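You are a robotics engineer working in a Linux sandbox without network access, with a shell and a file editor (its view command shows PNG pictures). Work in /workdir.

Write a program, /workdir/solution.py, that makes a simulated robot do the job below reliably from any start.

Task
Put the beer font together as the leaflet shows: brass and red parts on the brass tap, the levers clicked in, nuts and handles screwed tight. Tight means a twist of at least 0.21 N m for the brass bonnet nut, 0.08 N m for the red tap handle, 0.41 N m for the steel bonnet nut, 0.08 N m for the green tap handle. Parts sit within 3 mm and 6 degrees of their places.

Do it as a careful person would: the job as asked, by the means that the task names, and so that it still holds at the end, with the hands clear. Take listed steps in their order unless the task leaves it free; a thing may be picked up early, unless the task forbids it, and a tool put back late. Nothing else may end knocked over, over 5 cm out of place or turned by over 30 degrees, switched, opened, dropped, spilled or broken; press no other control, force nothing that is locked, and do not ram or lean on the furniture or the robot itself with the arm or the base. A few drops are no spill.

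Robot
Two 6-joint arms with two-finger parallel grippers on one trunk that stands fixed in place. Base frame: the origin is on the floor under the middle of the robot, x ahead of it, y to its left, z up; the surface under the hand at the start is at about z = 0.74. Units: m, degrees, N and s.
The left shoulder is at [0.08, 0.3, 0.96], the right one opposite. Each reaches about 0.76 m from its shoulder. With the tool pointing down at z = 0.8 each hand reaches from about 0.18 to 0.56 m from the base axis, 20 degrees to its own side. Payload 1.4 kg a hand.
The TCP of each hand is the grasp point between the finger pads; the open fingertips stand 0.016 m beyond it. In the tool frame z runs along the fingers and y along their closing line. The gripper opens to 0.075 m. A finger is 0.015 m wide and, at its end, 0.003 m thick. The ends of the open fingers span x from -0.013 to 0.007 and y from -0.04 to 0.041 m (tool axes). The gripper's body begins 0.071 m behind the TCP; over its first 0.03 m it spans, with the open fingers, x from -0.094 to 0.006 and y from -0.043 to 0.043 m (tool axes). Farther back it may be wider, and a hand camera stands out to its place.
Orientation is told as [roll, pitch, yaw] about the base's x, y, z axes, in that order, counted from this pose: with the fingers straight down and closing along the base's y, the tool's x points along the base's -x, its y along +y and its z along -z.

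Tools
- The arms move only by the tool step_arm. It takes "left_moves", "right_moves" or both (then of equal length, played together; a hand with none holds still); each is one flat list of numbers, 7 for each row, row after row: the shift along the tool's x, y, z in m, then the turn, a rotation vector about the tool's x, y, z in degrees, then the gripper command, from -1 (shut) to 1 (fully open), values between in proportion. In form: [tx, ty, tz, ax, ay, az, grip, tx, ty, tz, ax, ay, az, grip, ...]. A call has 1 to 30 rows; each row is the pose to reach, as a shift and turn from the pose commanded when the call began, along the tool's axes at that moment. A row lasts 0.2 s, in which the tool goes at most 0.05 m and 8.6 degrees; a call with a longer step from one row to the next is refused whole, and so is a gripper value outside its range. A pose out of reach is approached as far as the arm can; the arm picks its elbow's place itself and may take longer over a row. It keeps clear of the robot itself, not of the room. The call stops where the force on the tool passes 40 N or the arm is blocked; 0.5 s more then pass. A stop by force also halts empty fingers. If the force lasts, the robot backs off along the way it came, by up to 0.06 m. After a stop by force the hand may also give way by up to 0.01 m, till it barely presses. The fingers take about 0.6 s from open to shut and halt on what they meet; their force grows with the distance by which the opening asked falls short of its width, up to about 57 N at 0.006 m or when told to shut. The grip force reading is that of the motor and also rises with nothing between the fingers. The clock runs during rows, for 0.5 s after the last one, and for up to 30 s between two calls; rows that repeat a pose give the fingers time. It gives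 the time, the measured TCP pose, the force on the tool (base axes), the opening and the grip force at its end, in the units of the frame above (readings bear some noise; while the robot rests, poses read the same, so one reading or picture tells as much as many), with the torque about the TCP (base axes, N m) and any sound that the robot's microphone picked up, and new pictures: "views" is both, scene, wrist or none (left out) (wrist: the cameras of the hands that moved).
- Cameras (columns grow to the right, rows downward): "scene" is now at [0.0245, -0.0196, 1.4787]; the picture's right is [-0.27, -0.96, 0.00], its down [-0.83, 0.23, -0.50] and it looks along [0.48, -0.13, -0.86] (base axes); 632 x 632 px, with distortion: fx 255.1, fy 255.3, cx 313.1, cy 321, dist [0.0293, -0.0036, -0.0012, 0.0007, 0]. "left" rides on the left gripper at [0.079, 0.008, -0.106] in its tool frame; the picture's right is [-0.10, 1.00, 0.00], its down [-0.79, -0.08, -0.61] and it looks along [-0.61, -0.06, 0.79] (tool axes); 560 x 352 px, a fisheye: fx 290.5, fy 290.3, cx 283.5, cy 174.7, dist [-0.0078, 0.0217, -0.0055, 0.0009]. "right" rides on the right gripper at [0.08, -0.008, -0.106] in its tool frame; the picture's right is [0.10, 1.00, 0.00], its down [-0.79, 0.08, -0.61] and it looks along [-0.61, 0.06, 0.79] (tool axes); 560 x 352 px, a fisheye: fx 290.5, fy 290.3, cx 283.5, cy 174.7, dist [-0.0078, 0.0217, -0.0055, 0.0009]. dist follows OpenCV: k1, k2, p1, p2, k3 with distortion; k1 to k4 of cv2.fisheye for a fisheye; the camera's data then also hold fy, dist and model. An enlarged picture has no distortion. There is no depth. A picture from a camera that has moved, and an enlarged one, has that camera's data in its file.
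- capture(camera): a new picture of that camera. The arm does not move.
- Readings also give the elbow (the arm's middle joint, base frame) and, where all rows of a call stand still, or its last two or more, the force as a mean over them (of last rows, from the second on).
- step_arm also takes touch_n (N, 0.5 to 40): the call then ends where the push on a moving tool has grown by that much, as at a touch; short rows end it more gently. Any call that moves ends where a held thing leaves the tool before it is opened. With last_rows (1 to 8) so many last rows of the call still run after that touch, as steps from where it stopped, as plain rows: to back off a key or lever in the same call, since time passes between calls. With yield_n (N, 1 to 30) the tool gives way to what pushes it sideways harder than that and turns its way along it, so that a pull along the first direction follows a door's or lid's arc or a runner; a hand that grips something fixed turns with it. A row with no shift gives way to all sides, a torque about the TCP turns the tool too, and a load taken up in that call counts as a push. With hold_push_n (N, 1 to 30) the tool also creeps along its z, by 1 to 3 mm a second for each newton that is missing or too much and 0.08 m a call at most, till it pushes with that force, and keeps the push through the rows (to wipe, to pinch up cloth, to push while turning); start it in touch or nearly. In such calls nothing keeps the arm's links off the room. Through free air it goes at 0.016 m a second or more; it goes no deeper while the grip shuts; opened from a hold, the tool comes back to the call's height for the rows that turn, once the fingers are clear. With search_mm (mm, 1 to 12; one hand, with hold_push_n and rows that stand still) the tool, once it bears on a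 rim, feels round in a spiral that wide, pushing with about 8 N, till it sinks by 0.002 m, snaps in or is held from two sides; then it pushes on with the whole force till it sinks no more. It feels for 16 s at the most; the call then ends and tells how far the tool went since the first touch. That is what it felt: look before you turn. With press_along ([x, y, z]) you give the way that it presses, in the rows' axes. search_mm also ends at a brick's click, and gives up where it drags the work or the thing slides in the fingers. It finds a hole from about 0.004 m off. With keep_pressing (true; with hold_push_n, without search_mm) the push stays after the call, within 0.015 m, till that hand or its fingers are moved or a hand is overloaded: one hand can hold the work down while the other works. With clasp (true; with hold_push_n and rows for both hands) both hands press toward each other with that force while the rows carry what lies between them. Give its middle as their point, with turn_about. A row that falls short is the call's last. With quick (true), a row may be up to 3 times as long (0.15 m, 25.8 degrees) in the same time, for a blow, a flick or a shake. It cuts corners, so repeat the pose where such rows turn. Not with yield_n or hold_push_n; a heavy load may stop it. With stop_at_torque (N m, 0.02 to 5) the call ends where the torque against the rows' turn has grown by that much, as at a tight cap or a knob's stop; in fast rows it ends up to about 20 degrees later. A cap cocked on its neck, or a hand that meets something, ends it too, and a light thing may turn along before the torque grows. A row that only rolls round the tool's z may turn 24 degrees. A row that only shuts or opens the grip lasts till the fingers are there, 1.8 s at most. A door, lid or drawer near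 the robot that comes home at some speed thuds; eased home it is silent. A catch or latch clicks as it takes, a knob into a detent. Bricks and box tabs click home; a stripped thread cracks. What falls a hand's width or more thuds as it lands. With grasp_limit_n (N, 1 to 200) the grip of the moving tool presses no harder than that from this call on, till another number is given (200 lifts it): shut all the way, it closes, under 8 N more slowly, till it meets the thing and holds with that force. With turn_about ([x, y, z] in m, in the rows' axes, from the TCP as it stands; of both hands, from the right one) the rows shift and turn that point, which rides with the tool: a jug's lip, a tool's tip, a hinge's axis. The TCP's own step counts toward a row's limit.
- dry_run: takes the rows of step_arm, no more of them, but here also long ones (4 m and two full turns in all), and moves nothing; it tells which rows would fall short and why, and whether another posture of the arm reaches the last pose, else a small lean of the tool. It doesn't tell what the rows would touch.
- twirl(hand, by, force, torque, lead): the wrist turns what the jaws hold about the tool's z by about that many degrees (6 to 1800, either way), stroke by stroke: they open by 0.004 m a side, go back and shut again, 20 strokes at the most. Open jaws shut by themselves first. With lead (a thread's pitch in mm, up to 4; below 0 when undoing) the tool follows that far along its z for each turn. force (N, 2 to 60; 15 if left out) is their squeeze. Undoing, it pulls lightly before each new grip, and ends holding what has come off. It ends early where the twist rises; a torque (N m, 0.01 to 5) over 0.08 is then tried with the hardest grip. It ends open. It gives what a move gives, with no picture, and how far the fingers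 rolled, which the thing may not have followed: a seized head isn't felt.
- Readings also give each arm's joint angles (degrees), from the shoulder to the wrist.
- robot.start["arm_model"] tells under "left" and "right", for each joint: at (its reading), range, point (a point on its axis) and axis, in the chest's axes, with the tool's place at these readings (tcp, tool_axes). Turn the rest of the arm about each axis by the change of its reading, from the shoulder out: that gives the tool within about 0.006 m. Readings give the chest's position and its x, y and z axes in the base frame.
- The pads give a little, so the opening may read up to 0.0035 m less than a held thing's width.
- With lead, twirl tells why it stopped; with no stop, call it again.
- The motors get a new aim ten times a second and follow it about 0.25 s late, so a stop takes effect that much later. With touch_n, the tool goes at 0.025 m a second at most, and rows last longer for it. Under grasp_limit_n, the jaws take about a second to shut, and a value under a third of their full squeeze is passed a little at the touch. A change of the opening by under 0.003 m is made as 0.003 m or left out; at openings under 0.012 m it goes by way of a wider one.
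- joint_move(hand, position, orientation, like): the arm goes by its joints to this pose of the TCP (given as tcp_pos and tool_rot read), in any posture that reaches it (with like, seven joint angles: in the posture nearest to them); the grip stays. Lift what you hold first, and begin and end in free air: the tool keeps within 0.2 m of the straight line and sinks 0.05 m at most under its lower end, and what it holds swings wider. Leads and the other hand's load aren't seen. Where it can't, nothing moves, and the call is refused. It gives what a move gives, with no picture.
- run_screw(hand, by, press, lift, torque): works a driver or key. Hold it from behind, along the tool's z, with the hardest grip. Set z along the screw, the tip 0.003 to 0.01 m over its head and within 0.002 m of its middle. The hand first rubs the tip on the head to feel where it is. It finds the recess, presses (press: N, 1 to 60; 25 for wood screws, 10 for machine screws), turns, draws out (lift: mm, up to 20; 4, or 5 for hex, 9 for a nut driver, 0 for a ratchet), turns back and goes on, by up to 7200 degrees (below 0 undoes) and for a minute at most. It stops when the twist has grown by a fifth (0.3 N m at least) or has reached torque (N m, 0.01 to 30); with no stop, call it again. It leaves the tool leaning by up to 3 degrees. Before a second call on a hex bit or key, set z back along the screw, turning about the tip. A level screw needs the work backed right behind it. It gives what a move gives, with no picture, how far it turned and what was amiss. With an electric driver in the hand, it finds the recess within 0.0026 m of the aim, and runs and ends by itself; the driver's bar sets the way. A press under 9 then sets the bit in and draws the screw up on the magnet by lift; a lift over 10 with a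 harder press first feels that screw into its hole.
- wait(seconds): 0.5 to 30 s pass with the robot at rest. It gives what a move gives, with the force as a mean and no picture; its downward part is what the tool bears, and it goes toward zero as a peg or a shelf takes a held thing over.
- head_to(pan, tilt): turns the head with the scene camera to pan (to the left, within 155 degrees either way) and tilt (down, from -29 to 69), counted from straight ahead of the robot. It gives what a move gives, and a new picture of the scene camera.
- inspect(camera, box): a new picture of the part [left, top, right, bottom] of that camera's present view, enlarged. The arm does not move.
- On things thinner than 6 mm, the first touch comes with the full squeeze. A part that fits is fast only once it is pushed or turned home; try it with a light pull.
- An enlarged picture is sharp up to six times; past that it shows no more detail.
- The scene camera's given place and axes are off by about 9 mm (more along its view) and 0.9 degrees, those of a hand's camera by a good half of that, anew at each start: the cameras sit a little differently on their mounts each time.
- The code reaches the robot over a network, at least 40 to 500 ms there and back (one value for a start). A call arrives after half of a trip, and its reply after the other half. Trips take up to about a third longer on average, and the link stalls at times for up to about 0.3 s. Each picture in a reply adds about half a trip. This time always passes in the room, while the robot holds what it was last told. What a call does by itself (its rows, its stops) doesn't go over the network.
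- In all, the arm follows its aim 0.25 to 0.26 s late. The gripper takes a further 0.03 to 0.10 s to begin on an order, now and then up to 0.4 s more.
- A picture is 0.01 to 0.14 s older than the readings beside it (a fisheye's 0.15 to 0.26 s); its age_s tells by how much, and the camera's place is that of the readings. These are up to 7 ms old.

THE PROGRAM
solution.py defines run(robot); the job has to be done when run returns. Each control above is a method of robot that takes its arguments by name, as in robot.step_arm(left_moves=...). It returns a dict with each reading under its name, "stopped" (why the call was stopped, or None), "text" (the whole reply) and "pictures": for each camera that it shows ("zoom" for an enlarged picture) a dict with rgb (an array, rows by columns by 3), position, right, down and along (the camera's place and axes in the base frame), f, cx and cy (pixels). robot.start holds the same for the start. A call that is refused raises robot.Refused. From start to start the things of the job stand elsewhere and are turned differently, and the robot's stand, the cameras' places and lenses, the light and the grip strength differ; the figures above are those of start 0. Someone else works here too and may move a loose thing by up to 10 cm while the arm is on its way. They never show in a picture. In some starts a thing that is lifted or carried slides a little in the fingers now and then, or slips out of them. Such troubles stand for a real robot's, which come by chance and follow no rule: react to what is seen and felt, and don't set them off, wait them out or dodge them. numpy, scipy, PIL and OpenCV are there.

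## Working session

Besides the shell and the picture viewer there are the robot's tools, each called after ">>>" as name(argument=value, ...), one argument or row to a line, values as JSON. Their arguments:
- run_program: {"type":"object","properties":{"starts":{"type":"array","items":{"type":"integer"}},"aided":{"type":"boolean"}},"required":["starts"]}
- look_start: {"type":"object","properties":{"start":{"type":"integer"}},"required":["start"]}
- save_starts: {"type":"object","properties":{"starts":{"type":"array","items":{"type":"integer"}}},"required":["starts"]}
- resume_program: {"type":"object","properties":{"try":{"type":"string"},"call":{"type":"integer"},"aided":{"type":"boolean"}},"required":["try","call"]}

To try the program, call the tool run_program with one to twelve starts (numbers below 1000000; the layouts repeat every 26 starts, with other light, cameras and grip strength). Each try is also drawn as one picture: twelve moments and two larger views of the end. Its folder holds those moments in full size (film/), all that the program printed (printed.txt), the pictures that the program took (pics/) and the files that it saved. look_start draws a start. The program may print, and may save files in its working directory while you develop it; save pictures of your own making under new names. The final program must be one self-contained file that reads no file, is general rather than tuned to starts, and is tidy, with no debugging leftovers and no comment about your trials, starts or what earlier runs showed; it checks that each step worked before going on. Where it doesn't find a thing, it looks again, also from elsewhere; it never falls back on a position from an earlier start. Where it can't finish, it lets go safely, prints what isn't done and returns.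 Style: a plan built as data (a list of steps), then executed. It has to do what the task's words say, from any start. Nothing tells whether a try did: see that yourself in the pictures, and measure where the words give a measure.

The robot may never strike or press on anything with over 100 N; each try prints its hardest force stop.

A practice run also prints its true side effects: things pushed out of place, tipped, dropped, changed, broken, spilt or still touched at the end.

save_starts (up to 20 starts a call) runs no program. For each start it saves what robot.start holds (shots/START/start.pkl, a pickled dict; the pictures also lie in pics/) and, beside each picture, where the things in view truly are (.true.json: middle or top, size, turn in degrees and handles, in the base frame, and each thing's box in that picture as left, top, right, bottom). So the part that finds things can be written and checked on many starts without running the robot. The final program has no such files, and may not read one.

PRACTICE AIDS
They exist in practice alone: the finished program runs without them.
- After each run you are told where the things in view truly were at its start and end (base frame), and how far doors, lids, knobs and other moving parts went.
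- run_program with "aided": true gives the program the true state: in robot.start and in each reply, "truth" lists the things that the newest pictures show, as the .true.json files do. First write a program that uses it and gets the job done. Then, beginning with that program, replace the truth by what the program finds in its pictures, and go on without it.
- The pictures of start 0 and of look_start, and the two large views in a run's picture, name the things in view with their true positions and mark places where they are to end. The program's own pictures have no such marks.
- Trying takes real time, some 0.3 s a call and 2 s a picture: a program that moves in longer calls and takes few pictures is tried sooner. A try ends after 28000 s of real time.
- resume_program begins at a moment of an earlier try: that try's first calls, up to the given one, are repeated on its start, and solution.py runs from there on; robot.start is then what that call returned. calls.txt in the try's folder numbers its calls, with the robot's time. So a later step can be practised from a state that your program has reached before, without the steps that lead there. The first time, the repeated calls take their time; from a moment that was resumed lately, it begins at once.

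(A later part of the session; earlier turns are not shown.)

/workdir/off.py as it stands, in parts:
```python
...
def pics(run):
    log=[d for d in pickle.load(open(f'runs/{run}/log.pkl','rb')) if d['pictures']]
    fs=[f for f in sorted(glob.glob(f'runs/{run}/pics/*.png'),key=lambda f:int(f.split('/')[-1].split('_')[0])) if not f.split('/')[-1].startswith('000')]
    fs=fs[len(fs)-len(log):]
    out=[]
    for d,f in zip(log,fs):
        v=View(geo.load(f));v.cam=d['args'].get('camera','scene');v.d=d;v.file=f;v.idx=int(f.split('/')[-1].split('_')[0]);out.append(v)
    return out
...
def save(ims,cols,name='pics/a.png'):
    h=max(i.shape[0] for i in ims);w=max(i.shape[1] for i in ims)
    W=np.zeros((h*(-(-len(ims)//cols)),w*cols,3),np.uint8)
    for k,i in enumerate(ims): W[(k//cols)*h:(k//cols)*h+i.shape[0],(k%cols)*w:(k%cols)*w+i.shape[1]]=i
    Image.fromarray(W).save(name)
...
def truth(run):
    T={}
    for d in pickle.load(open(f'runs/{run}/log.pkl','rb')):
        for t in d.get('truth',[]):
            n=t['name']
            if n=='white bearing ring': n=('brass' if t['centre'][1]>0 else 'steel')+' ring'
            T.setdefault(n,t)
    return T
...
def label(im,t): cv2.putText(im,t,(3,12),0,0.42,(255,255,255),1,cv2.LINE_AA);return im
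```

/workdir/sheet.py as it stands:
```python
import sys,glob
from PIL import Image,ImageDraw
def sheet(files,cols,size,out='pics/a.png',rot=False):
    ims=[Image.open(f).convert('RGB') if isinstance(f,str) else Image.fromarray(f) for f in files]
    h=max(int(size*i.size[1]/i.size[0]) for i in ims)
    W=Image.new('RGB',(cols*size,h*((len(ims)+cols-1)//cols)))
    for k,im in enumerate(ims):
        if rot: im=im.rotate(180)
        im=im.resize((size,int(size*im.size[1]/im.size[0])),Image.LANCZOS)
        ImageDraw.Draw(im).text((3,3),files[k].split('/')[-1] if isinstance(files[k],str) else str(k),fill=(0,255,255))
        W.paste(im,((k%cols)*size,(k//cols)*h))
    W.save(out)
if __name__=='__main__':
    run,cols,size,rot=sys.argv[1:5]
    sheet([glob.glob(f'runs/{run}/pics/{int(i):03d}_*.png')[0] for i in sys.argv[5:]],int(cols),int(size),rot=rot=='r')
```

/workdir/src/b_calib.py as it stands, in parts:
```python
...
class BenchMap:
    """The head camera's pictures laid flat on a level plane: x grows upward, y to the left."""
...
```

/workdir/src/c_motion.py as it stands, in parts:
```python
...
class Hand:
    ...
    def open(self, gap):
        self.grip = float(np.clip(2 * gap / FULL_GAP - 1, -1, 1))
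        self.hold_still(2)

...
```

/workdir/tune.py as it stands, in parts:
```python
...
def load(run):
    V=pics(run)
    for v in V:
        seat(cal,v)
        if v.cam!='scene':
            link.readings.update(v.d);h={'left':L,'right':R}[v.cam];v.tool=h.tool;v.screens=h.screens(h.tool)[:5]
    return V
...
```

```bash
cd /workdir && cat src/d_vision.py src/e_models.py
```

```text
# ---------------------------------------------------------------------------------------------- shapes and their edges

class Lathe:
    """A turned body about the z axis of a frame, from its cross-section: (radius, height) corners in millimetres."""
    GRID = 0.1 * MM

    def __init__(self, corners, frame=np.eye(4), smooth=()):
        self.corners, self.frame, self.smooth = np.array(corners, float) * MM, frame, smooth
        self.low = self.corners[:, 1].min() - 5 * self.GRID
        cells = np.round((self.corners - [0, self.low]) / self.GRID).astype(np.int32)
        section = cv2.fillPoly(np.zeros(cells.max(0)[::-1] + 6, np.uint8), [cells], 1)
        self.section = cv2.erode(section, np.ones((5, 5), np.uint8)) > 0

    def contains(self, points):
        local = apply(inverse(self.frame), points)
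        column, row = np.hypot(local[:, 0], local[:, 1]) / self.GRID, (local[:, 2] - self.low) / self.GRID
        return self.section[np.clip(row, 0, len(self.section) - 1).astype(int), np.minimum(column, self.section.shape[1] - 1).astype(int)]

    def edges(self, eye, spacing):
        """Points and tangents along the rims and along the outline that an eye sees."""
        x, y, z = apply(inverse(self.frame), eye)
        points, tangents = [], []
        for k, (radius, height) in enumerate(self.corners):
            if radius and k not in self.smooth:
                a = np.linspace(0, 2 * np.pi, int(2 * np.pi * radius / spacing) + 1, endpoint=False)
                points.append(np.c_[radius * np.cos(a), radius * np.sin(a), height + 0 * a])
                tangents.append(np.c_[-np.sin(a), np.cos(a), 0 * a])
        for (r0, z0), (r1, z1) in zip(self.corners, self.corners[1:]):
            cosine = (r0 + (z - z0) * (r1 - r0) / (z1 - z0)) / max(np.hypot(x, y), 1e-9) if z1 > z0 and r0 else 2
            for a in np.arctan2(y, x) + np.arccos(cosine) * np.array([1, -1]) if abs(cosine) < 1 else ():
                ends = np.array([[r * np.cos(a), r * np.sin(a), h] for r, h in ((r0, z0), (r1, z1))])
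                points.append(dots(*ends, spacing))
                tangents.append(unit(ends[1] - ends[0]) + 0 * points[-1])
        return apply(self.frame, np.concatenate(points)), np.concatenate(tangents) @ self.frame[:3, :3].T


class Brick:
    """A box between two corners in millimetres."""

    def __init__(self, low, high):
        self.low, self.high = np.multiply(low, MM), np.multiply(high, MM)

    def contains(self, points):
        return ((points > self.low + 0.2 * MM) & (points < self.high - 0.2 * MM)).all(-1)

    def edges(self, eye, spacing):
        corners = np.array(list(itertools.product(*zip(self.low, self.high))))
        pairs = [(a, b) for a, b in itertools.combinations(corners, 2) if (a != b).sum() == 1]
        points = [dots(a, b, spacing) for a, b in pairs]
        return np.concatenate(points), np.concatenate([unit(b - a) + 0 * p for (a, b), p in zip(pairs, points)])


def dots(start, end, spacing):
    count = int(round(np.linalg.norm(end - start) / spacing))
    return start + (np.arange(count)[:, None] + 0.5) / max(count, 1) * (end - start)


def hidden(points, eye, contains, reach=0.15):
    """Which points an eye can't see because a body is in between."""
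    steps = np.linspace(0, 1, 36) ** 1.7 * reach
    probes = points[:, None] + unit(eye - points)[:, None] * steps[:, None]
    return contains(probes.reshape(-1, 3)).reshape(len(points), -1).any(1)


def visible_edges(shape, eye, spacing, cover=()):
    """The edges of a shape (a list of pieces) that neither itself nor the covering pieces hide."""
    points, tangents = map(np.concatenate, zip(*(piece.edges(eye, spacing) for piece in shape)))
    seen = ~hidden(points, eye, lambda probes: np.any([piece.contains(probes) for piece in (*shape, *cover)], 0))
    return points[seen], tangents[seen]


def edge_field(view, blur):
    """For each pixel how surely an edge passes close by, as a vector with twice the angle of its normal."""
    if not view.fields:
        light = cv2.GaussianBlur(np.log(view.rgb.astype(np.float32) + 12), (0, 0), 1.1)
        gx, gy = cv2.Sobel(light, -1, 1, 0) / 8, cv2.Sobel(light, -1, 0, 1) / 8
        tensor = np.dstack([(gx * gx - gy * gy).mean(-1), (2 * gx * gy).mean(-1)])
        power = np.linalg.norm(tensor, axis=-1) + 1e-9
        ridge = (power / cv2.dilate(power, np.ones((3, 3), np.uint8))) ** 2
        view.fields[0] = tensor * (ridge / (power + 0.025 ** 2))[..., None]
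    level = max(0.7, 2 ** (round(2 * np.log2(blur)) / 2))
    if level not in view.fields:
        spread = cv2.GaussianBlur(view.fields[0], (0, 0), level) * np.hypot(level, 0.7) * 1.4
        view.fields[level] = spread / np.maximum(np.linalg.norm(spread, axis=-1, keepdims=True), 1)
    return view.fields[level]


def agreement(view, points, tangents, frames, blur):
    """For each pose and edge point, from -1 to 1, how well the picture shows that edge; blur is in metres."""
    places = apply(frames, points)
    pixels = view.project(places)
    way = unit(view.project(places + 0.3 * MM * tangents @ np.swapaxes(frames[..., :3, :3], -1, -2)) - pixels)
    scale = view.focal[0] / np.median(np.linalg.norm(places - view.position, axis=-1))
    values = sample(edge_field(view, blur * scale), pixels)
    return view.inside(pixels, 2) * (values[..., 0] * (way[..., 1] ** 2 - way[..., 0] ** 2) - 2 * values[..., 1] * way[..., 0] * way[..., 1])


class Match:
    """Scores poses of a shape against pictures. What is visible is settled once, at a nearby pose, and edges
    that crowd together there share their weight."""

    def __init__(self, views, shape, frame, spacing, cover=()):
        self.sights = []
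        for view in views:
            points, tangents = visible_edges(shape, apply(inverse(frame), view.position), spacing, cover)
            places = apply(frame, points)
            seen = view.inside(view.project(places), 4) & ~screened(view.screens, places, view.position)
            if seen.sum() >= 8:
                rays = unit(places[seen] - view.position) * np.linalg.norm(frame[:3, 3] - view.position)
                weights = 1 / np.exp(-(cdist(rays, rays) / spacing) ** 2).sum(1)
                self.sights.append((view, points[seen], tangents[seen], weights / weights.sum()))

    def score(self, frames, blur):
        scores = [agreement(view, points, tangents, frames, blur) @ weights for view, points, tangents, weights in self.sights]
        return np.mean(scores, 0) if scores else 0 * frames[..., 0, 0]


def moved(frame, centre, changes):
    """A pose shifted and turned about one of its points by each row of six numbers, in base axes."""
    changes = np.asarray(changes, float)
    return shifted(turned(frame, apply(frame, centre), rotation(changes[..., 3:])), changes[..., :3])


def fit(views, shape, frame, freedom, centre=(0, 0, 0), blurs=(1.5 * MM, 0.6 * MM, 0.2 * MM), spacing=1.5 * MM, cover=(), pull=0.004):
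    """The pose near a guess at which a shape's edges fit the pictures best, and its score.

    Each row of freedom is one way in which the guess may be off, at its usual size.
    """
    random, freedom = np.random.default_rng(0), np.atleast_2d(freedom)
    best, spread = np.zeros(len(freedom)), np.eye(len(freedom))
    for stage, blur in enumerate(blurs):
        match = Match(views, shape, moved(frame, centre, best @ freedom), spacing, cover)
        for turn in range(5):
            tries = random.multivariate_normal(best, spread, 90 if stage or turn else 150 * len(freedom))
            tries[0] = best
            scores = match.score(moved(frame, centre, tries @ freedom), blur)
            order = np.argsort(pull * (tries ** 2).sum(1) - scores)
            best, score = tries[order[0]], scores[order[0]]
            offsets = tries[order[:14]] - best
            spread = 0.25 * spread * (turn > 0 or stage > 0) + offsets.T @ offsets / 14 + 1e-6 * np.eye(len(best))
    return moved(frame, centre, best @ freedom), float(score)


def freedom(shift=(0, 0, 0), turn=(0, 0, 0), axes=np.eye(3)):
    """Rows for fit: shifts in millimetres along the given axes and turns in degrees about them."""
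    rows = np.diag(np.r_[np.multiply(shift, MM), np.multiply(turn, DEG)]) @ np.kron(np.eye(2), axes.T)
    return rows[abs(rows).sum(1) > 0]


# ---------------------------------------------------------------------------------------------- the parts

def at_mm(x=0, y=0, z=0, axis=UP):
    return along(np.array([x, y, z]) * MM, axis) if axis is not UP else pose(np.array([x, y, z]) * MM)


FORWARD, LEFT = np.eye(3)[:2]
SHAPES = {
    'nut': [Lathe([(13, 0), (15.5, 0), (16, 0.5), (16, 17), (15, 18), (5.1, 18), (5.1, 15), (12, 15), (12, 1)], smooth=[1, 7, 8])],
    'collar': [Lathe([(4.9, 0), (10.5, 0), (10.3, 7), (9.9, 8.8), (8.8, 10), (5.4, 10), (4.9, 9.3)], smooth=[2, 3])],
    'ring': [Lathe([(4.8, 0), (11, 0.2), (11, 4.8), (5.75, 5), (4.8, 4.3)])],
    'lever': [Lathe([(0, 0), (4.9, 0), (7.5, 3), (7.5, 14), (3.95, 16.6), (3.95, 39.5), (4.4, 40), (4.4, 53), (3.4, 54), (0, 54)], smooth=[3, 4, 5, 6, 7])],
    'handle': [Lathe([(5.8, 0), (10, 0.1), (10, 16.3), (9.3, 16.4), (13.9, 84), (13.1, 90), (10.7, 93.5), (7, 95), (0, 95), (0, 14), (4.75, 14), (4.75, 0.9)],
                     smooth=[3, 4, 5, 6, 7, 10])],
    'badge': [Lathe([(0, -3), (26.5, -3), (31, -3), (31, 3), (0, 3)], at_mm(z=52, axis=FORWARD)), Brick((-2, -12, 0), (2, 12, 24))],
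}
NECK = Lathe([(7.85, -22), (12.8, -22), (12.8, -14.8), (11.8, -14.8), (11.8, -1), (10.85, 0), (8.9, 0), (7.85, -1)], smooth=[0, 1, 3, 4])
SOCKET = Brick((-6, -15.5, -17), (6, 15.5, 0))
```

```bash
cd /workdir && cat dev.py off.py
```

```text
# ---- dev helpers
import pickle
np.set_printoptions(precision=1,suppress=True,linewidth=200)
LOG=[];TRUTH={}
_call=Link.call
def _logged(self,control,**a):
    r=_call(self,control,**a)
    d={k:v for k,v in self.readings.items() if k not in('pictures','arm_model')}
    d['pictures']={c:{k:v for k,v in p.items() if k!='rgb'} for c,p in r.get('pictures',{}).items()}
    d['call']=control;d['args']=a;d['n']=len(LOG)+1;LOG.append(d)
    return r
Link.call=_logged
def savelog(): pickle.dump(LOG,open('log.pkl','wb'))
def thing(link,name,near=None):
    c=[t for t in link.readings.get('truth',[]) if t['name']==name]
    if near is not None: c.sort(key=lambda t:np.linalg.norm(np.array(t['centre'])-near))
    return c[0] if c else None
def tell(link,name,near=None):
    t=thing(link,name,near);print('     truth',name,t and (t['centre'],t['yaw'],t['tilt'],t['foot_top_z']));return t
def show(h,tag='',ref=np.zeros(3)):
    r=h.link.readings;T=h.tool
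    print(len(LOG),tag,(T[:3,3]-ref)*1000,'F',h.reading('contact_force'),'T',np.round(h.reading('wrist_torque'),2).tolist(),'gap %.1f'%(h.gap*1000),h.reading('gripper_force'),(r['stopped'] or '')[:90],sound(r))
def sound(r): return ' '.join(l for l in r['text'].split('\n') if not l.startswith(('left_','right_','clock','chest','head pan','left joints','right joints','stopped in','stops so far')))[:300]
def rig(robot,k=0):
    S=pickle.load(open(f'/workdir/shots/{k}/start.pkl','rb'))
    cal=Calibration({h:Arm(S,h) for h in('left','right')});cal.head,cal.zeros,cal.seats=pickle.load(open(f'/workdir/cals/{k}.pkl','rb'))
    link=Link(robot);now=link.readings;link.readings=dict(S)
    hands={h:Hand(link,h,cal) for h in cal.arms};link.readings={**S,**now}
    for h in hands.values(): h.grip=1.0 if h.gap>0.07 else 2*h.gap/0.075-1 if h.reading('gripper_force')<3 else -1;h.aim=h.read
    for h in hands.values():
        if h.grip>-1 and hasattr(robot,'joint_move'): h.reset_aim()
    return link,hands['left'],hands['right']
def font0(centre=(0.487,-0.082,0.979)):
    F=pose(centre);S=[block(F,(-110,-133,-240),(125,117,-232)),block(F,(-100,-120,-240),(25,105,-215)),rod(F,(88,0,-240),(88,0,-31),30),rod(F,(88,-80,-31),(88,80,-31),34)]
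    for y in(60,-60):
        S+=[rod(F,(-13,y,-31),(60,y,-31),14),rod(F,(-20,y,-37),(-35,y,-55),8),rod(F,(-35,y,-55),(-41,y,-75),8),block(F,(-12,y-12,-31),(12,y+12,0),5),block(F,(81,y-16,-5),(95,y+16,16))]
    return S
def goto(h,T,solids,gap=None,load=None):
    way=h.route(T,h.gap if gap is None else gap,solids,load)
    if way is None: raise Trouble('no route')
    r=h.follow(way)
    if r['stopped']: raise Trouble('stopped '+r['stopped'])
def run(robot):
    try: main(robot)
    finally: savelog()
def lying(c,yaw,tilt,h):
    a=np.array([np.cos(yaw*DEG)*np.sin(tilt*DEG),np.sin(yaw*DEG)*np.sin(tilt*DEG),np.cos(tilt*DEG)]);return along(np.array(c)-a*h*MM,a)
def across(v,p): return along(p,p-v.position)[:3,:3]
def dump(name,ims):
    from PIL import Image
    Image.fromarray(np.concatenate(ims,1)).save(name+'.png')
def draw2(v,items,size=520):
    im=(255*(v.rgb/255.)**0.75).astype(np.uint8)
    for (shape,frame),c in zip(items,((0,255,255),(255,0,255),(255,255,0))):
        p,t=visible_edges(shape,apply(inverse(frame),v.position),1.5*MM);p=apply(frame,p);p=p[~screened(v.screens,p,v.position)]
        for u in v.project(p): cv2.circle(im,tuple(int(x) for x in np.round(u*16)),10,c,-1,cv2.LINE_AA,4)
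    if im.shape[0]==560: im=im[::-1,::-1]
    return cv2.resize(im,(size,size),interpolation=cv2.INTER_AREA)
def bench0():
    return font0()+[block(pose([0.437,0.181,0.74],about(2,5*DEG)),(-25,-40,0),(25,100,30)),block(pose([0.437,0.181,0.74],about(2,5*DEG)),(-5,-31,0),(5,31,100)),block(pose([0.334,0.182,0.74],about(2,-10*DEG)),(-25,-78,0),(25,78,16)),
      block(pose([0.524,-0.444,0.74],about(2,-2*DEG)),(-25,-40,0),(25,100,30)),block(pose([0.524,-0.444,0.74],about(2,-2*DEG)),(-5,-31,0),(5,31,100)),block(pose([0.432,-0.369,0.74],about(2,4*DEG)),(-25,-78,0),(25,78,16))]
def observe(h,head,target,TF,shape,held,name,centre,half=0.04):
    """returns pose of the held part relative to where the target is modelled"""
    mid=(TF[:3,3]+apply(h.tool@held,centre))/2
    a=h.look(mid,half);F,s=fit([a],target,TF,freedom((4,4,0),axes=across(a,TF[:3,3])),blurs=(2*MM,0.8*MM,0.25*MM),pull=0.002)
    d=TF[:3,3]-F[:3,3];tool=shifted(h.tool,d);a.frame=shifted(a.frame,d);a.screens=h.screens(tool)[:5]
    b=head.look(mid,0.06);b.screens=h.screens(tool)
    G,s2=fit([b],target,TF,freedom((2,2,0),axes=across(b,TF[:3,3])),blurs=(1*MM,0.4*MM));b.frame=shifted(b.frame,TF[:3,3]-G[:3,3])
    P,s3=fit([a,b],shape,tool@held,freedom((2,2,2),(2,2,0)),centre,blurs=(1.2*MM,0.5*MM,0.2*MM),pull=0.002)
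    print(name,'hand shift',d*1000,'head shift',(TF-G)[:3,3]*1000,'scores %.2f %.2f %.2f'%(s,s2,s3),'part',apply(inverse(TF),P[:3,3])*1000,'axis deg',P[:3,2]/DEG*[1,1,0])
    dump(name,[draw2(v,[(target,TF),(shape,P)]) for v in(a,b)])
    return P
CORNER=np.array([6,0,16])*MM
def gtool(point,heading,lean):
    A=tool_axes(heading*DEG,lean*DEG);return pose(np.asarray(point)-A@CORNER,A)
N0=pose([0.485,-0.143,0.98]);LEV=Lathe(SHAPES['lever'][0].corners/MM,at_mm(z=-18),[2,3,4,5])
def pick_up(h,S,kind,P,heading,lean,low,width,force=20,look_heading=None):
    sh=SHAPES[kind];h.open(width+0.02)
    T=gtool(P[:3,3]+[0,0,0.045],heading if look_heading is None else look_heading,0);goto(h,T,S);h.link.call('wait',seconds=0.5)
    v=h.look(P[:3,3],0.04);P1,s=fit([v],sh,P,freedom((4,4,0)),blurs=(2*MM,0.8*MM,0.25*MM));print('top look',(P1-P)[:3,3]*1000,'%.2f'%s);P=P1;im=[draw2(v,[(sh,P)])]
    G=gtool(P[:3,3]+[0,0,low],heading,lean);goto(h,shifted(G,UP*0.025),S);h.settle(shifted(G,UP*0.025));h.link.call('wait',seconds=0.5)
    v=h.look(P[:3,3],0.04);P1,s=fit([v],sh,P,freedom((2,2,1),axes=across(v,P[:3,3])));print('side look',(P1-P)[:3,3]*1000,'%.2f'%s);P=P1;im+=[draw2(v,[(sh,P)])]
    G=gtool(P[:3,3]+[0,0,low],heading,lean);h.move(G,0.008);h.settle(G,0.6*MM);show(h,'down',G[:3,3]);h.squeeze(force);show(h,'grip',G[:3,3]);assert h.gap>0.005
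    held=inverse(h.tool)@P;held[1,3]=0
    h.move(shifted(h.tool,UP*0.04),0.008);show(h,'up',G[:3,3])
    P=h.tool@held;v=h.look(P[:3,3],0.03);P1,s=fit([v],sh,P,freedom((2,0.7,2),(1,3,0),axes=h.tool[:3,:3]));print('held look',(P1-P)[:3,3]*1000,P1[:3,2]/DEG,'%.2f'%s);im+=[draw2(v,[(sh,P1)])]
    dump('pick_'+kind,im);return held
def body0(): return [block(pose(),(-200,-440,700),(160,440,875))]
def observe1(h,target,TF,shape,held,name,centre,half=0.045):
    mid=(TF[:3,3]+apply(h.tool@held,centre))/2;a=h.look(mid,half)
    F,s=fit([a],target,TF,freedom((4,4,0),axes=across(a,TF[:3,3])),blurs=(2*MM,0.8*MM,0.25*MM),pull=0.002)
    F,s=fit([a],target,F,freedom((.5,.5,3),axes=across(a,TF[:3,3])),blurs=(0.4*MM,0.15*MM),pull=0.001)
    P=h.tool@held;P,s2=fit([a],shape,P,freedom((1,1,1.5),axes=across(a,P[:3,3])),centre,blurs=(0.8*MM,0.3*MM,0.15*MM),pull=0.002)
    print(name,'target',(F-TF)[:3,3]*1000,'in hand',(P-h.tool@held)[:3,3]*1000,'scores %.2f %.2f'%(s,s2),'rel',(P-F)[:3,3]*1000)
    dump(name,[draw2(a,[(target,F),(shape,P)])]);return F,P
RING=Lathe(SHAPES['ring'][0].corners/MM,at_mm(),[3])
def tt(link,name):
    t=thing(link,name);return t and '%s yaw %s tilt %s z %s'%(t['centre'],t['yaw'],t['tilt'],t['foot_top_z'])
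def arc(T,c,angle,step=8):
    n=int(np.ceil(abs(angle)/step));return turned(T,np.asarray(c),about(2,np.linspace(0,angle*DEG,n+1)[1:]))
def heading(T): return np.degrees(np.arctan2(-T[0,1],T[1,1]))
def twist(h,c):
    F,M=h.reading('contact_force'),h.reading('wrist_torque');return (M+np.cross(h.tool[:3,3]-c,F))[2]
NUT=Lathe(SHAPES['nut'][0].corners/MM,at_mm(z=-8));COL=Lathe(SHAPES['collar'][0].corners/MM,at_mm(z=10),[2])
def locate(h,name,xy,heading,S):
    goto(h,gtool([*xy,0.80],heading,0),S);h.link.call('wait',seconds=2);h.look();c=thing(h.link,name)['centre'];print('truth',name,c);return np.array(c)
def find_lying(v,kind,c,mid,tilt):
    best=[]
    for yaw in range(0,360,15):
        P=lying(c,yaw,tilt,mid);m=Match([v],SHAPES[kind],P,2*MM);d=np.array([[x,y,0] for x in(-4,0,4) for y in(-4,0,4)])*MM;s=m.score(shifted(P,d),2*MM);best.append((s.max(),yaw,d[s.argmax()]))
    best.sort(key=lambda b:-b[0]);out=[]
    for s,yaw,d in best[:4]: out.append(fit([v],SHAPES[kind],lying(c+d,yaw,tilt,mid),freedom((3,3,0),(0,0,6)),(0,0,mid*MM)))
    out.sort(key=lambda o:-o[1]);print([round(o[1],2) for o in out]);return out[0][0]

def grip_of(h_mm,L,pad,psi=0):
    A=about(0,psi*DEG)@tool_axes(0,L*DEG);return inverse(pose(np.array([0,0,h_mm*MM])-A@np.multiply(pad,MM),A))
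def rate(h,T,gap,S,lift=0.03):
    sl=np.minimum(h.slack(T),h.slack(shifted(T,UP*lift)));ok=sl>3*DEG;c=np.full(len(T),-1.)
    if ok.any(): c[ok]=np.minimum(h.clearance(T[ok],gap,S),h.clearance(shifted(T[ok],UP*lift),gap,S))
    return np.minimum(sl/(15*DEG),c/0.012)

def put(kind,z): l=SHAPES[kind][0];return Lathe(l.corners/MM,at_mm(z=z),l.smooth)
LEV,RING,NUT,COL=put('lever',-18),put('ring',0),put('nut',-8),put('collar',10)
# offline helpers
import pickle,glob,json,time
from PIL import Image
for _f in sorted(glob.glob('/workdir/src/[a-x]_*.py')): exec(compile(open(_f).read(),_f,'exec'))
import geo,kin
from sheet import sheet
np.set_printoptions(precision=2,suppress=True,linewidth=200)
def pics(run):
    log=[d for d in pickle.load(open(f'runs/{run}/log.pkl','rb')) if d['pictures']]
    fs=[f for f in sorted(glob.glob(f'runs/{run}/pics/*.png'),key=lambda f:int(f.split('/')[-1].split('_')[0])) if not f.split('/')[-1].startswith('000')]
    fs=fs[len(fs)-len(log):]
    out=[]
    for d,f in zip(log,fs):
        v=View(geo.load(f));v.cam=d['args'].get('camera','scene');v.d=d;v.file=f;v.idx=int(f.split('/')[-1].split('_')[0]);out.append(v)
    return out
def qof(d,h): return np.radians(d[h+'_joint angles'])[Arm.JOINTS]
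def toolof(d,h): return pose(d[h+'_tcp_pos'],kin.rot_from_rpy(d[h+'_tool_rot']))
def seat(cal,v):
    if v.cam=='scene': v.frame=v.told@small_pose(cal.head)
    else: v.frame=cal.correction(v.cam,qof(v.d,v.cam))@v.told@small_pose(cal.seats[v.cam])
def plane_img(v,origin,ex,ey,xr,yr,res,grid=10):
    """warp view to plane; x to right, y up; ranges in mm"""
    xs=np.arange(xr[0],xr[1],res);ys=np.arange(yr[1],yr[0],-res)
    P=np.asarray(origin)+MM*(xs[None,:,None]*np.asarray(ex)+ys[:,None,None]*np.asarray(ey))
    im=cv2.remap(v.rgb,v.project(P).astype(np.float32),None,cv2.INTER_CUBIC)
    im=(255*(im/255.)**0.7).astype(np.uint8);ov=im.copy()
    for x in range(int(np.ceil(xr[0]/grid))*grid,int(xr[1]),grid):
        u=int(round((x-xr[0])/res));cv2.line(ov,(u,0),(u,len(ys)),(0,255,255) if x else (255,0,255),1)
    for y in range(int(np.ceil(yr[0]/grid))*grid,int(yr[1]),grid):
        u=int(round((yr[1]-y)/res));cv2.line(ov,(0,u),(len(xs),u),(0,255,255) if y else (255,0,255),1)
    im=cv2.addWeighted(im,0.7,ov,0.3,0)
    k=max(1,int(np.ceil(28*res/grid)))*grid
    for x in range(int(np.ceil(xr[0]/k))*k,int(xr[1]),k): cv2.putText(im,str(x),(int((x-xr[0])/res)-8,len(ys)-3),0,0.35,(0,0,255),1)
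    for y in range(int(np.ceil(yr[0]/k))*k,int(yr[1]),k): cv2.putText(im,str(y),(2,int((yr[1]-y)/res)+3),0,0.35,(0,0,255),1)
    return im
def save(ims,cols,name='pics/a.png'):
    h=max(i.shape[0] for i in ims);w=max(i.shape[1] for i in ims)
    W=np.zeros((h*(-(-len(ims)//cols)),w*cols,3),np.uint8)
    for k,i in enumerate(ims): W[(k//cols)*h:(k//cols)*h+i.shape[0],(k%cols)*w:(k%cols)*w+i.shape[1]]=i
    Image.fromarray(W).save(name)
def cal008():
    S=pickle.load(open('shots/0/start.pkl','rb'))
    cal=Calibration({h:Arm(S,h) for h in('left','right')});cal.head,cal.zeros,cal.seats=pickle.load(open('cal008.pkl','rb'));return cal
def truth(run):
    T={}
    for d in pickle.load(open(f'runs/{run}/log.pkl','rb')):
        for t in d.get('truth',[]):
            n=t['name']
            if n=='white bearing ring': n=('brass' if t['centre'][1]>0 else 'steel')+' ring'
            T.setdefault(n,t)
    return T
class FakeRobot:
    def __init__(s,k=0): s.start=pickle.load(open(f'shots/{k}/start.pkl','rb'))
exec(open('/workdir/dev.py').read().replace('Link.call=_logged',''))
np.set_printoptions(precision=2,suppress=True,linewidth=200)
def draw(v,shape,frame,spacing=1*MM,half=None,size=420,cover=(),centre=None,rot=None):
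    p,t=visible_edges(shape,apply(inverse(frame),v.position),spacing,cover);px=v.project(apply(frame,p))
    c=(px.min(0)+px.max(0))/2;r=np.ptp(px,axis=0).max()/2*1.2 if half is None else half
    k=size/(2*r);M=np.array([[k,0,size/2-k*c[0]],[0,k,size/2-k*c[1]]])
    if getattr(v,'cam','scene')!='scene': M=np.array([[-k,0,size/2+k*c[0]],[0,-k,size/2+k*c[1]]])
    im=cv2.warpAffine(v.rgb,M,(size,size),flags=cv2.INTER_CUBIC);im=(255*(im/255.)**0.75).astype(np.uint8)
    for u in px@M[:,:2].T+M[:,2]: cv2.circle(im,tuple(int(x) for x in np.round(u*16)),10,(0,255,255),-1,cv2.LINE_AA,4)
    return im
def label(im,t): cv2.putText(im,t,(3,12),0,0.42,(255,255,255),1,cv2.LINE_AA);return im
```

```bash
cd /workdir && cat t10.py cal2.py e3.py && ls runs && ls shots && python3 -c "
import json
for t in json.load(open('shots/7/pics/000_scene.true.json')): print(t)
" | cut -c1-400
```

```text
from off import *
ims=[]
for k in(7,13):
    V=pics(f'010_start{k}');m=BenchMap(V[1:9],(0.2,-0.62),(0.76,0.56),0.00085);ims.append((255*(m.rgb/255)**0.8).astype(np.uint8))
save(ims,1)
import pickle,sys,kin,numpy as np
from geo import axes
from scipy.optimize import least_squares
from scipy.spatial.transform import Rotation as Rot
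np.set_printoptions(precision=1,suppress=True,linewidth=200)
for st in sys.argv[1:]:
    S=pickle.load(open(f'shots/{st}/start.pkl','rb'));arms={h:kin.Arm(S,h) for h in('left','right')}
    obs=[o for o in pickle.load(open(f'cal1_{st}.pkl','rb')) if o[3][1]>55 and o[3][2]<0.33]
    def res(x,pr=False):
        out=[]
        for H,d,h,r in obs:
            k=6+(12 if H=='right' else 0);a=arms[H];q=np.array(d[H+'_joint angles'])[kin.J]
            p0,R0=a.fk(q);p1,R1=a.fk(q+np.degrees(x[k:k+6]))
            cp=R0.T@(h['position']-p0);cR=R0.T@axes(h)
            P=p1+R1@(cp+x[k+6:k+9]);R=R1@Rot.from_rotvec(x[k+9:k+12]).as_matrix()@cR
            W=Rot.from_rotvec(x[3:5].tolist()+[x[5]]).as_matrix()
            c=np.array([0.45,0,0.74])
            Pm=h['position']+r[0][:3];Rm=Rot.from_rotvec(r[0][3:]).as_matrix()@axes(h)
            Pm=c+[x[0],x[1],0]+(1+x[2])*(Rot.from_rotvec([0,0,x[5]]).as_matrix()@(Pm-c));Rm=Rot.from_rotvec([0,0,x[5]]).as_matrix()@Rm
            dR=Rm@R.T
            tcp=Pm+dR@(p1-P)-p1
            e=np.r_[tcp/0.001,np.degrees(Rot.from_matrix(dR).as_rotvec())/0.2]
            if pr: print('  ',H[0],q.round(0).astype(int),e[:3],R1.T@e[3:]*0.2)
            out+=list(e)
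        sig=np.r_[.015,.015,.012,1,1,.015,[.06]*6,[.003]*3,[.006]*3,[.06]*6,[.003]*3,[.006]*3]
        return np.r_[out,x/sig]
    r=least_squares(res,np.zeros(30),x_scale=0.01,loss='soft_l1');x=r.x
    print(st,'world',x[:3]*1000,np.degrees(x[5]).round(1),'| L',np.degrees(x[6:12]),x[12:15]*1000,np.degrees(x[15:18]),'| R',np.degrees(x[18:24]),x[24:27]*1000,np.degrees(x[27:30]))
    E=res(x,st in'13')[:-30].reshape(-1,6);print('   rms',np.sqrt((E**2).mean(0))*[1,1,1,.2,.2,.2])
def run(robot):
    d=Dev(robot); d.show=lambda *a,**k:None
    d.jm('right',[0.25,-0.55,1.0],[0,0,-50])
    d.jm('left',[0.25,0.55,1.0],[0,0,50])
    r=d.call('head_to',pan=0,tilt=60)
    c=r['pictures']['scene']
    def zoom(P0,half):
        P=(np.array(P0)-c['position'])@np.array([c['right'],c['down'],c['along']]).T
        u,v=P[:2]/P[2]*c['f']+[c['cx'],c['cy']]
        w=c['f']*half/P[2]
        d.ins('scene',[u-w,v-w,u+w,v+w])
    for x in (0.57,0.35):
        for y in (0.25,0.01,-0.23,-0.47): zoom([x,y,0.74],0.15)
    zoom([0.52,-0.09,0.98],0.12)
    for h,s in (('left',1),('right',-1)):
        for p,o in [([0.40,0.30,0.90],[0,0,0]),([0.38,0.3,0.90],[0,0,-70]),([0.38,0.3,0.90],[0,0,70]),([0.42,0.3,0.92],[0,-25,0]),([0.33,0.25,0.92],[25,10,-10]),
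                ([0.26,0.05,0.90],[0,0,-45]),([0.35,0.2,0.98],[-25,-20,-30]),([0.45,0.25,0.88],[0,-10,-10]),([0.30,0.30,0.88],[0,15,0])]:
            if d.jm(h,np.array(p)*[1,s,1],np.array(o)*[s,1,s]):
                d.call('wait',seconds=0.5); d.cap(h)
        d.jm(h,[0.36,0.3*s,0.9],[0,0,0])
        d.ins(h,[170,90,400,320])
        d.go(h,grip=0,hold=4);d.ins(h,[170,90,400,320])
        d.go(h,grip=-1,hold=4);d.ins(h,[170,90,400,320]);d.ins(h,[240,100,330,190])
        d.go(h,grip=1,hold=4)
        d.jm(h,[0.25,0.55*s,1.0],[0,0,50*s])
    # gripper from the scene camera
    for o in ([0,-90,-30],[90,-0,60],[0,-60,-30],[0,-20,-100]):
        pass
    def R(z,y):
        z=np.array(z,float);z/=np.linalg.norm(z);y=np.array(y,float);y-=z*(y@z);y/=np.linalg.norm(y);return np.array([np.cross(y,z),y,z]).T
    for p,z,y in (([0.33,-0.05,1.12],[0,-1,0],[1,0,0]),([0.33,-0.05,1.12],[0,-1,0],[0.6,0,-0.8]),([0.33,-0.05,1.12],[0,-1,0],[0.8,0,0.6]),([0.33,-0.05,1.12],[0,-1,0],[-0.6,0,0.8]),([0.33,-0.05,1.12],[0,-1,0],[0.1,0,1])):
        if d.jm('left',p,rpy_from_rot(R(z,y))):
            d.call('wait',seconds=0.5); zoom([0.33,0.05,1.12],0.16)
    d.jm('left',[0.3,0.3,1.05],[0,-40,0])
    for p,o in (([0.43,0.03,1.02],[0,-40,-35]),([0.44,0.06,0.97],[0,-55,-60]),([0.50,0.08,1.08],[0,-40,-40]),([0.40,0.0,1.06],[0,-35,-20])):
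        if d.jm('left',p,o):
            d.call('wait',seconds=0.5); d.cap('left'); d.ins('left',[170,60,400,290])
    d.jm('left',[0.3,0.3,1.05],[0,-40,0])
    for p,o in (([0.43,-0.20,1.02],[0,-40,25]),([0.46,-0.26,0.97],[0,-55,70]),([0.50,-0.2,1.08],[0,-40,20]),([0.38,-0.1,1.04],[0,-40,0])):
        if d.jm('right',p,o):
            d.call('wait',seconds=0.5); d.cap('right'); d.ins('right',[170,60,400,290])
    d.save()
002_start1
003_start0
005_start0
006_start0
007_start1
007_start2
007_start3
007_start4
007_start5
007_start6
008_start0
009_start0
010_start10
010_start11
010_start12
010_start13
010_start14
010_start15
010_start30
010_start31
010_start32
010_start7
010_start8
010_start9
011_start0
012_start0
013_start0
014_start0
015_start0
016_start0
017_start0
018_start0
019_start0
020_start0
021_start0
022_start0
023_start0
024_start0
025_start0
026_start0
027_start0
0
1
10
11
12
13
14
15
2
3
4
5
6
7
8
9
time_s
things
```

View /workdir/pics/a.png

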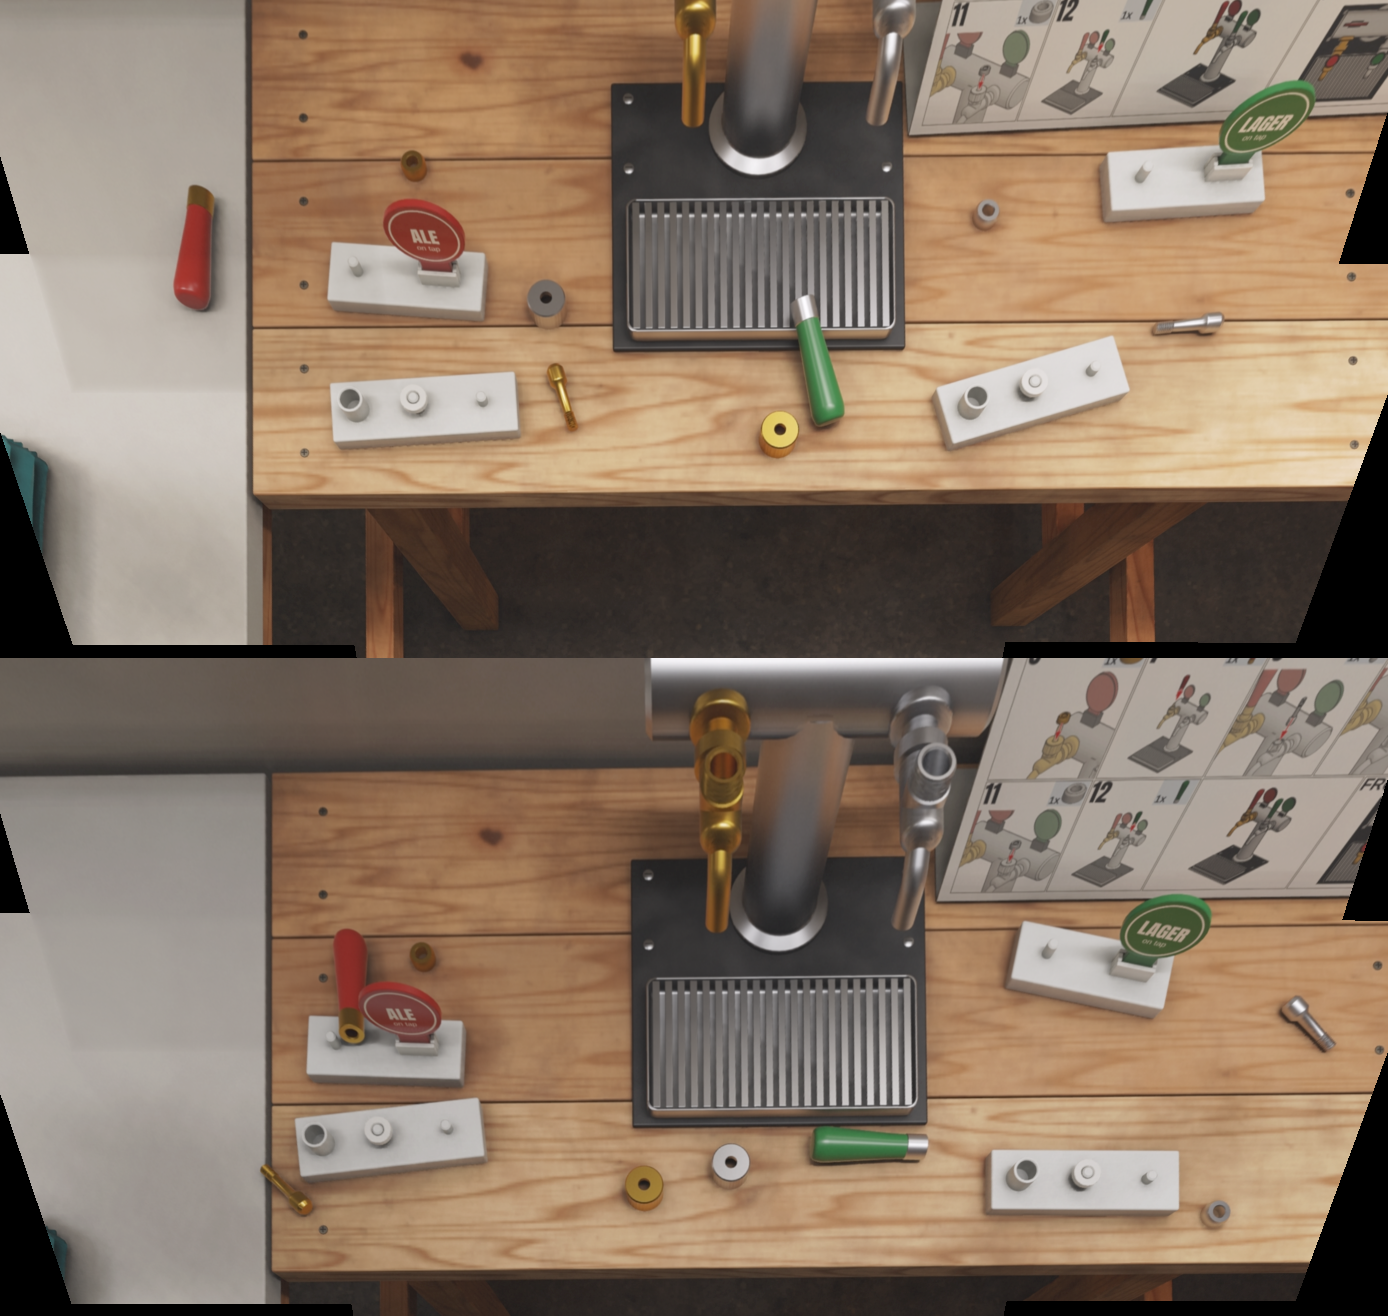

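```bash
cd /workdir && cat > t11.py <<'E'
from off import *
T=truth('010_start7')
for n,t in T.items(): print(n,{k:v for k,v in t.items() if k not in('name','box')})
print(pickle.load(open('runs/010_start7/log.pkl','rb'))[3].keys())
E
python3 t11.py | cut -c1-330; cat e4.py e5.py| head -50; ls runs/010_start7 runs/010_start7/pics
```

```text
brass ring {'centre': [0.422, 0.198, 0.767], 'size': [0.022, 0.022, 0.005], 'yaw': 93.0, 'tilt': 0, 'foot_top_z': [0.765, 0.77]}
brass collar {'centre': [0.635, 0.204, 0.745], 'size': [0.021, 0.021, 0.01], 'yaw': 107.0, 'tilt': 0, 'foot_top_z': [0.74, 0.75]}
red beer badge {'centre': [0.53, 0.178, 0.797], 'size': [0.062, 0.006, 0.083], 'yaw': -95.0, 'tilt': 0, 'foot_top_z': [0.756, 0.839]}
steel ring {'centre': [0.431, -0.314, 0.767], 'size': [0.022, 0.022, 0.005], 'yaw': 106.0, 'tilt': 0, 'foot_top_z': [0.765, 0.77]}
steel collar {'centre': [0.589, -0.285, 0.745], 'size': [0.021, 0.021, 0.01], 'yaw': 131.0, 'tilt': 0, 'foot_top_z': [0.74, 0.75]}
green beer badge {'centre': [0.614, -0.48, 0.797], 'size': [0.062, 0.006, 0.083], 'yaw': -87.0, 'tilt': 0, 'foot_top_z': [0.756, 0.839]}
brass tap lever {'centre': [0.433, 0.077, 0.746], 'size': [0.015, 0.015, 0.054], 'yaw': 123.0, 'tilt': 94, 'foot_top_z': [0.735, 0.757]}
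brass bonnet nut {'centre': [0.399, -0.105, 0.749], 'size': [0.032, 0.032, 0.018], 'yaw': 16.0, 'tilt': 0, 'foot_top_z': [0.74, 0.758]}
red tap handle {'centre': [0.56, 0.386, 0.752], 'size': [0.028, 0.028, 0.095], 'yaw': 87.0, 'tilt': 87, 'foot_top_z': [0.731, 0.773]}
steel tap lever {'centre': [0.492, -0.455, 0.746], 'size': [0.015, 0.015, 0.054], 'yaw': 19.0, 'tilt': 94, 'foot_top_z': [0.735, 0.757]}
steel bonnet nut {'centre': [0.512, 0.09, 0.749], 'size': [0.032, 0.032, 0.018], 'yaw': 108.0, 'tilt': 0, 'foot_top_z': [0.74, 0.758]}
green tap handle {'centre': [0.452, -0.135, 0.764], 'size': [0.028, 0.028, 0.095], 'yaw': -36.0, 'tilt': 105, 'foot_top_z': [0.734, 0.794]}
brass parts holder {'centre': [0.422, 0.193, 0.757], 'size': [0.156, 0.05, 0.034], 'yaw': -87.0, 'tilt': 0, 'foot_top_z': [0.74, 0.774]}
red badge holder {'centre': [0.533, 0.208, 0.755], 'size': [0.13, 0.05, 0.03], 'yaw': -95.0, 'tilt': 0, 'foot_top_z': [0.74, 0.77]}
folded teal t-shirt {'centre': [0.307, 0.601, 0.79], 'size': [0.18, 0.199, 0.02], 'yaw': -90.0, 'tilt': 0, 'foot_top_z': [0.778, 0.803]}
grey pot ring {'centre': [0.225, -0.8, 0.757], 'size': [0.137, 0.137, 0.034], 'yaw': 90.0, 'tilt': 0, 'foot_top_z': [0.74, 0.774]}
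brush strip {'centre': [0.394, -0.712, 0.826], 'size': [0.024, 0.024, 0.14], 'yaw': -90.0, 'tilt': 2, 'foot_top_z': [0.755, 0.896]}
dict_keys(['stopped', 'text', 'clock', 'left_tcp_pos', 'left_tool_rot', 'left_contact_force', 'left_wrist_torque', 'left_finger_gap', 'left_gripper_force', 'left_joint angles', 'left_elbow', 'right_tcp_pos', 'right_tool_rot', 'right_contact_force', 'right_wrist_torque', 'right_finger_gap', 'right_gripper_force', 'right_joint ang
def main(robot):
    link,L,R=rig(robot)
    S=font0()+[block(np.eye(4),(-200,-400,0),(130,400,930))]
    T={t['name']:t for t in robot.start['truth']}
    S+=[block(pose(T[n]['centre']),(-30,-80,-60),(30,80,45)) for n in('red beer badge','green beer badge')]
    for h,c,hd,ln,back,half in ((L,(0.327,0.179,0.76),-90,40,0.03,0.08),(L,(0.327,0.179,0.76),-20,0,0.06,0.08),(L,(0.327,0.184,0.765),-40,35,0.03,0.025),(L,(0.327,0.184,0.765),-20,-15,0.03,0.025),(L,(0.432,0.171,0.79),0,45,0.05,0.06),(L,(0.432,0.171,0.79),-85,40,0.06,0.06),
             (R,(0.509,-0.449,0.79),-5,45,0.05,0.06),(R,(0.355,-0.199,0.752),30,0,0.04,0.06),(R,(0.355,-0.199,0.752),90,0,0.04,0.06)):
        c=np.array(c);A=tool_axes(hd*DEG,ln*DEG)
        for up in (0,0.01,0.02,0.03,0.045,0.06,0.09):
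            G=pose(c-A@[-0.01,0,back]+UP*up,A)
            if h.slack(G)>0.03 and h.clearance(G[None],0.075,S)[0]>0.008: break
        else: print('skip',c,hd,ln);continue
        try: goto(h,G,S)
        except Trouble as e: print(e);continue
        link.call('wait',seconds=0.5);h.look(c,half)
def main(robot):
    link=Link(robot)
    for h,s in(('right',-1),('left',1)): link.call('joint_move',hand=h,position=[0.25,0.55*s,1.0],orientation=[0,0,50*s])
    lens=View(link.call('head_to',pan=0,tilt=60)['pictures']['scene'])
    for x in(0.60,0.36):
        for y in(0.40,0.12,-0.16,-0.45):
            link.call('inspect',camera='scene',box=zoom_box(lens,lens.frame,np.array([x,y,TABLE]),0.17))
    link.call('inspect',camera='scene',box=zoom_box(lens,lens.frame,np.array([0.58,-0.04,0.97]),0.23))
runs/010_start7:
calls.txt
film
film.png
log.pkl
pics
printed.txt
solution.py

runs/010_start7/pics:
000_left.json
000_left.png
000_right.json
000_right.png
000_scene.json
000_scene.png
003_scene.json
003_scene.png
004_zoom.json
004_zoom.png
005_zoom.json
005_zoom.png
006_zoom.json
006_zoom.png
007_zoom.json
007_zoom.png
008_zoom.json
008_zoom.png
009_zoom.json
009_zoom.png
010_zoom.json
010_zoom.png
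011_zoom.json
011_zoom.png
012_zoom.json
012_zoom.png
```

```bash
cd /workdir && cat > t11.py <<'E'
from off import *
ims=[]
for k in(8,9,10,11,12,14,15,30,31,32):
    V=pics(f'010_start{k}');m=BenchMap(V[1:9],(0.22,-0.62),(0.76,0.56),0.0015);ims.append(label((255*(m.rgb/255)**0.8).astype(np.uint8),str(k)))
save(ims,2)
for k in (7,8,9,10,11,12,13,14,15,30,31,32):
    T=truth(f'010_start{k}')
    print(k,' | '.join('%s %s t%d'%(n[:2]+n.split()[-1][:3],np.round(np.array(T[n]['centre'])*1000).astype(int).tolist(),T[n]['tilt']) for n in T if n.split()[-1] in('lever','handle','nut','collar') and (T[n]['centre'][2]>{'lever':.7465,'handle':.7535,'nut':.7495,'collar':.7455}[n.split()[-1]] or T[n]['tilt'] not in (0,94,87))), [n for n in ('brass tap lever','steel tap lever','brass collar','steel collar','brass bonnet nut','steel bonnet nut','red tap handle','green tap handle') if n not in T])
E
python3 t11.py
```

```text
7 grhan [452, -135, 764] t105 []
8  []
9 rehan [386, 206, 752] t88 []
10 grhan [356, -286, 760] t99 []
11  []
12  []
13 brlev [325, 330, 746] t95 | rehan [487, 268, 762] t102 []
14  []
15  []
30 brlev [369, 119, 749] t85 | stlev [326, -223, 755] t70 []
31 brlev [363, -46, 745] t98 | rehan [631, -1, 756] t82 | stlev [378, -320, 746] t95 | grhan [458, -87, 765] t107 []
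32 stlev [488, -348, 762] t94 []
```

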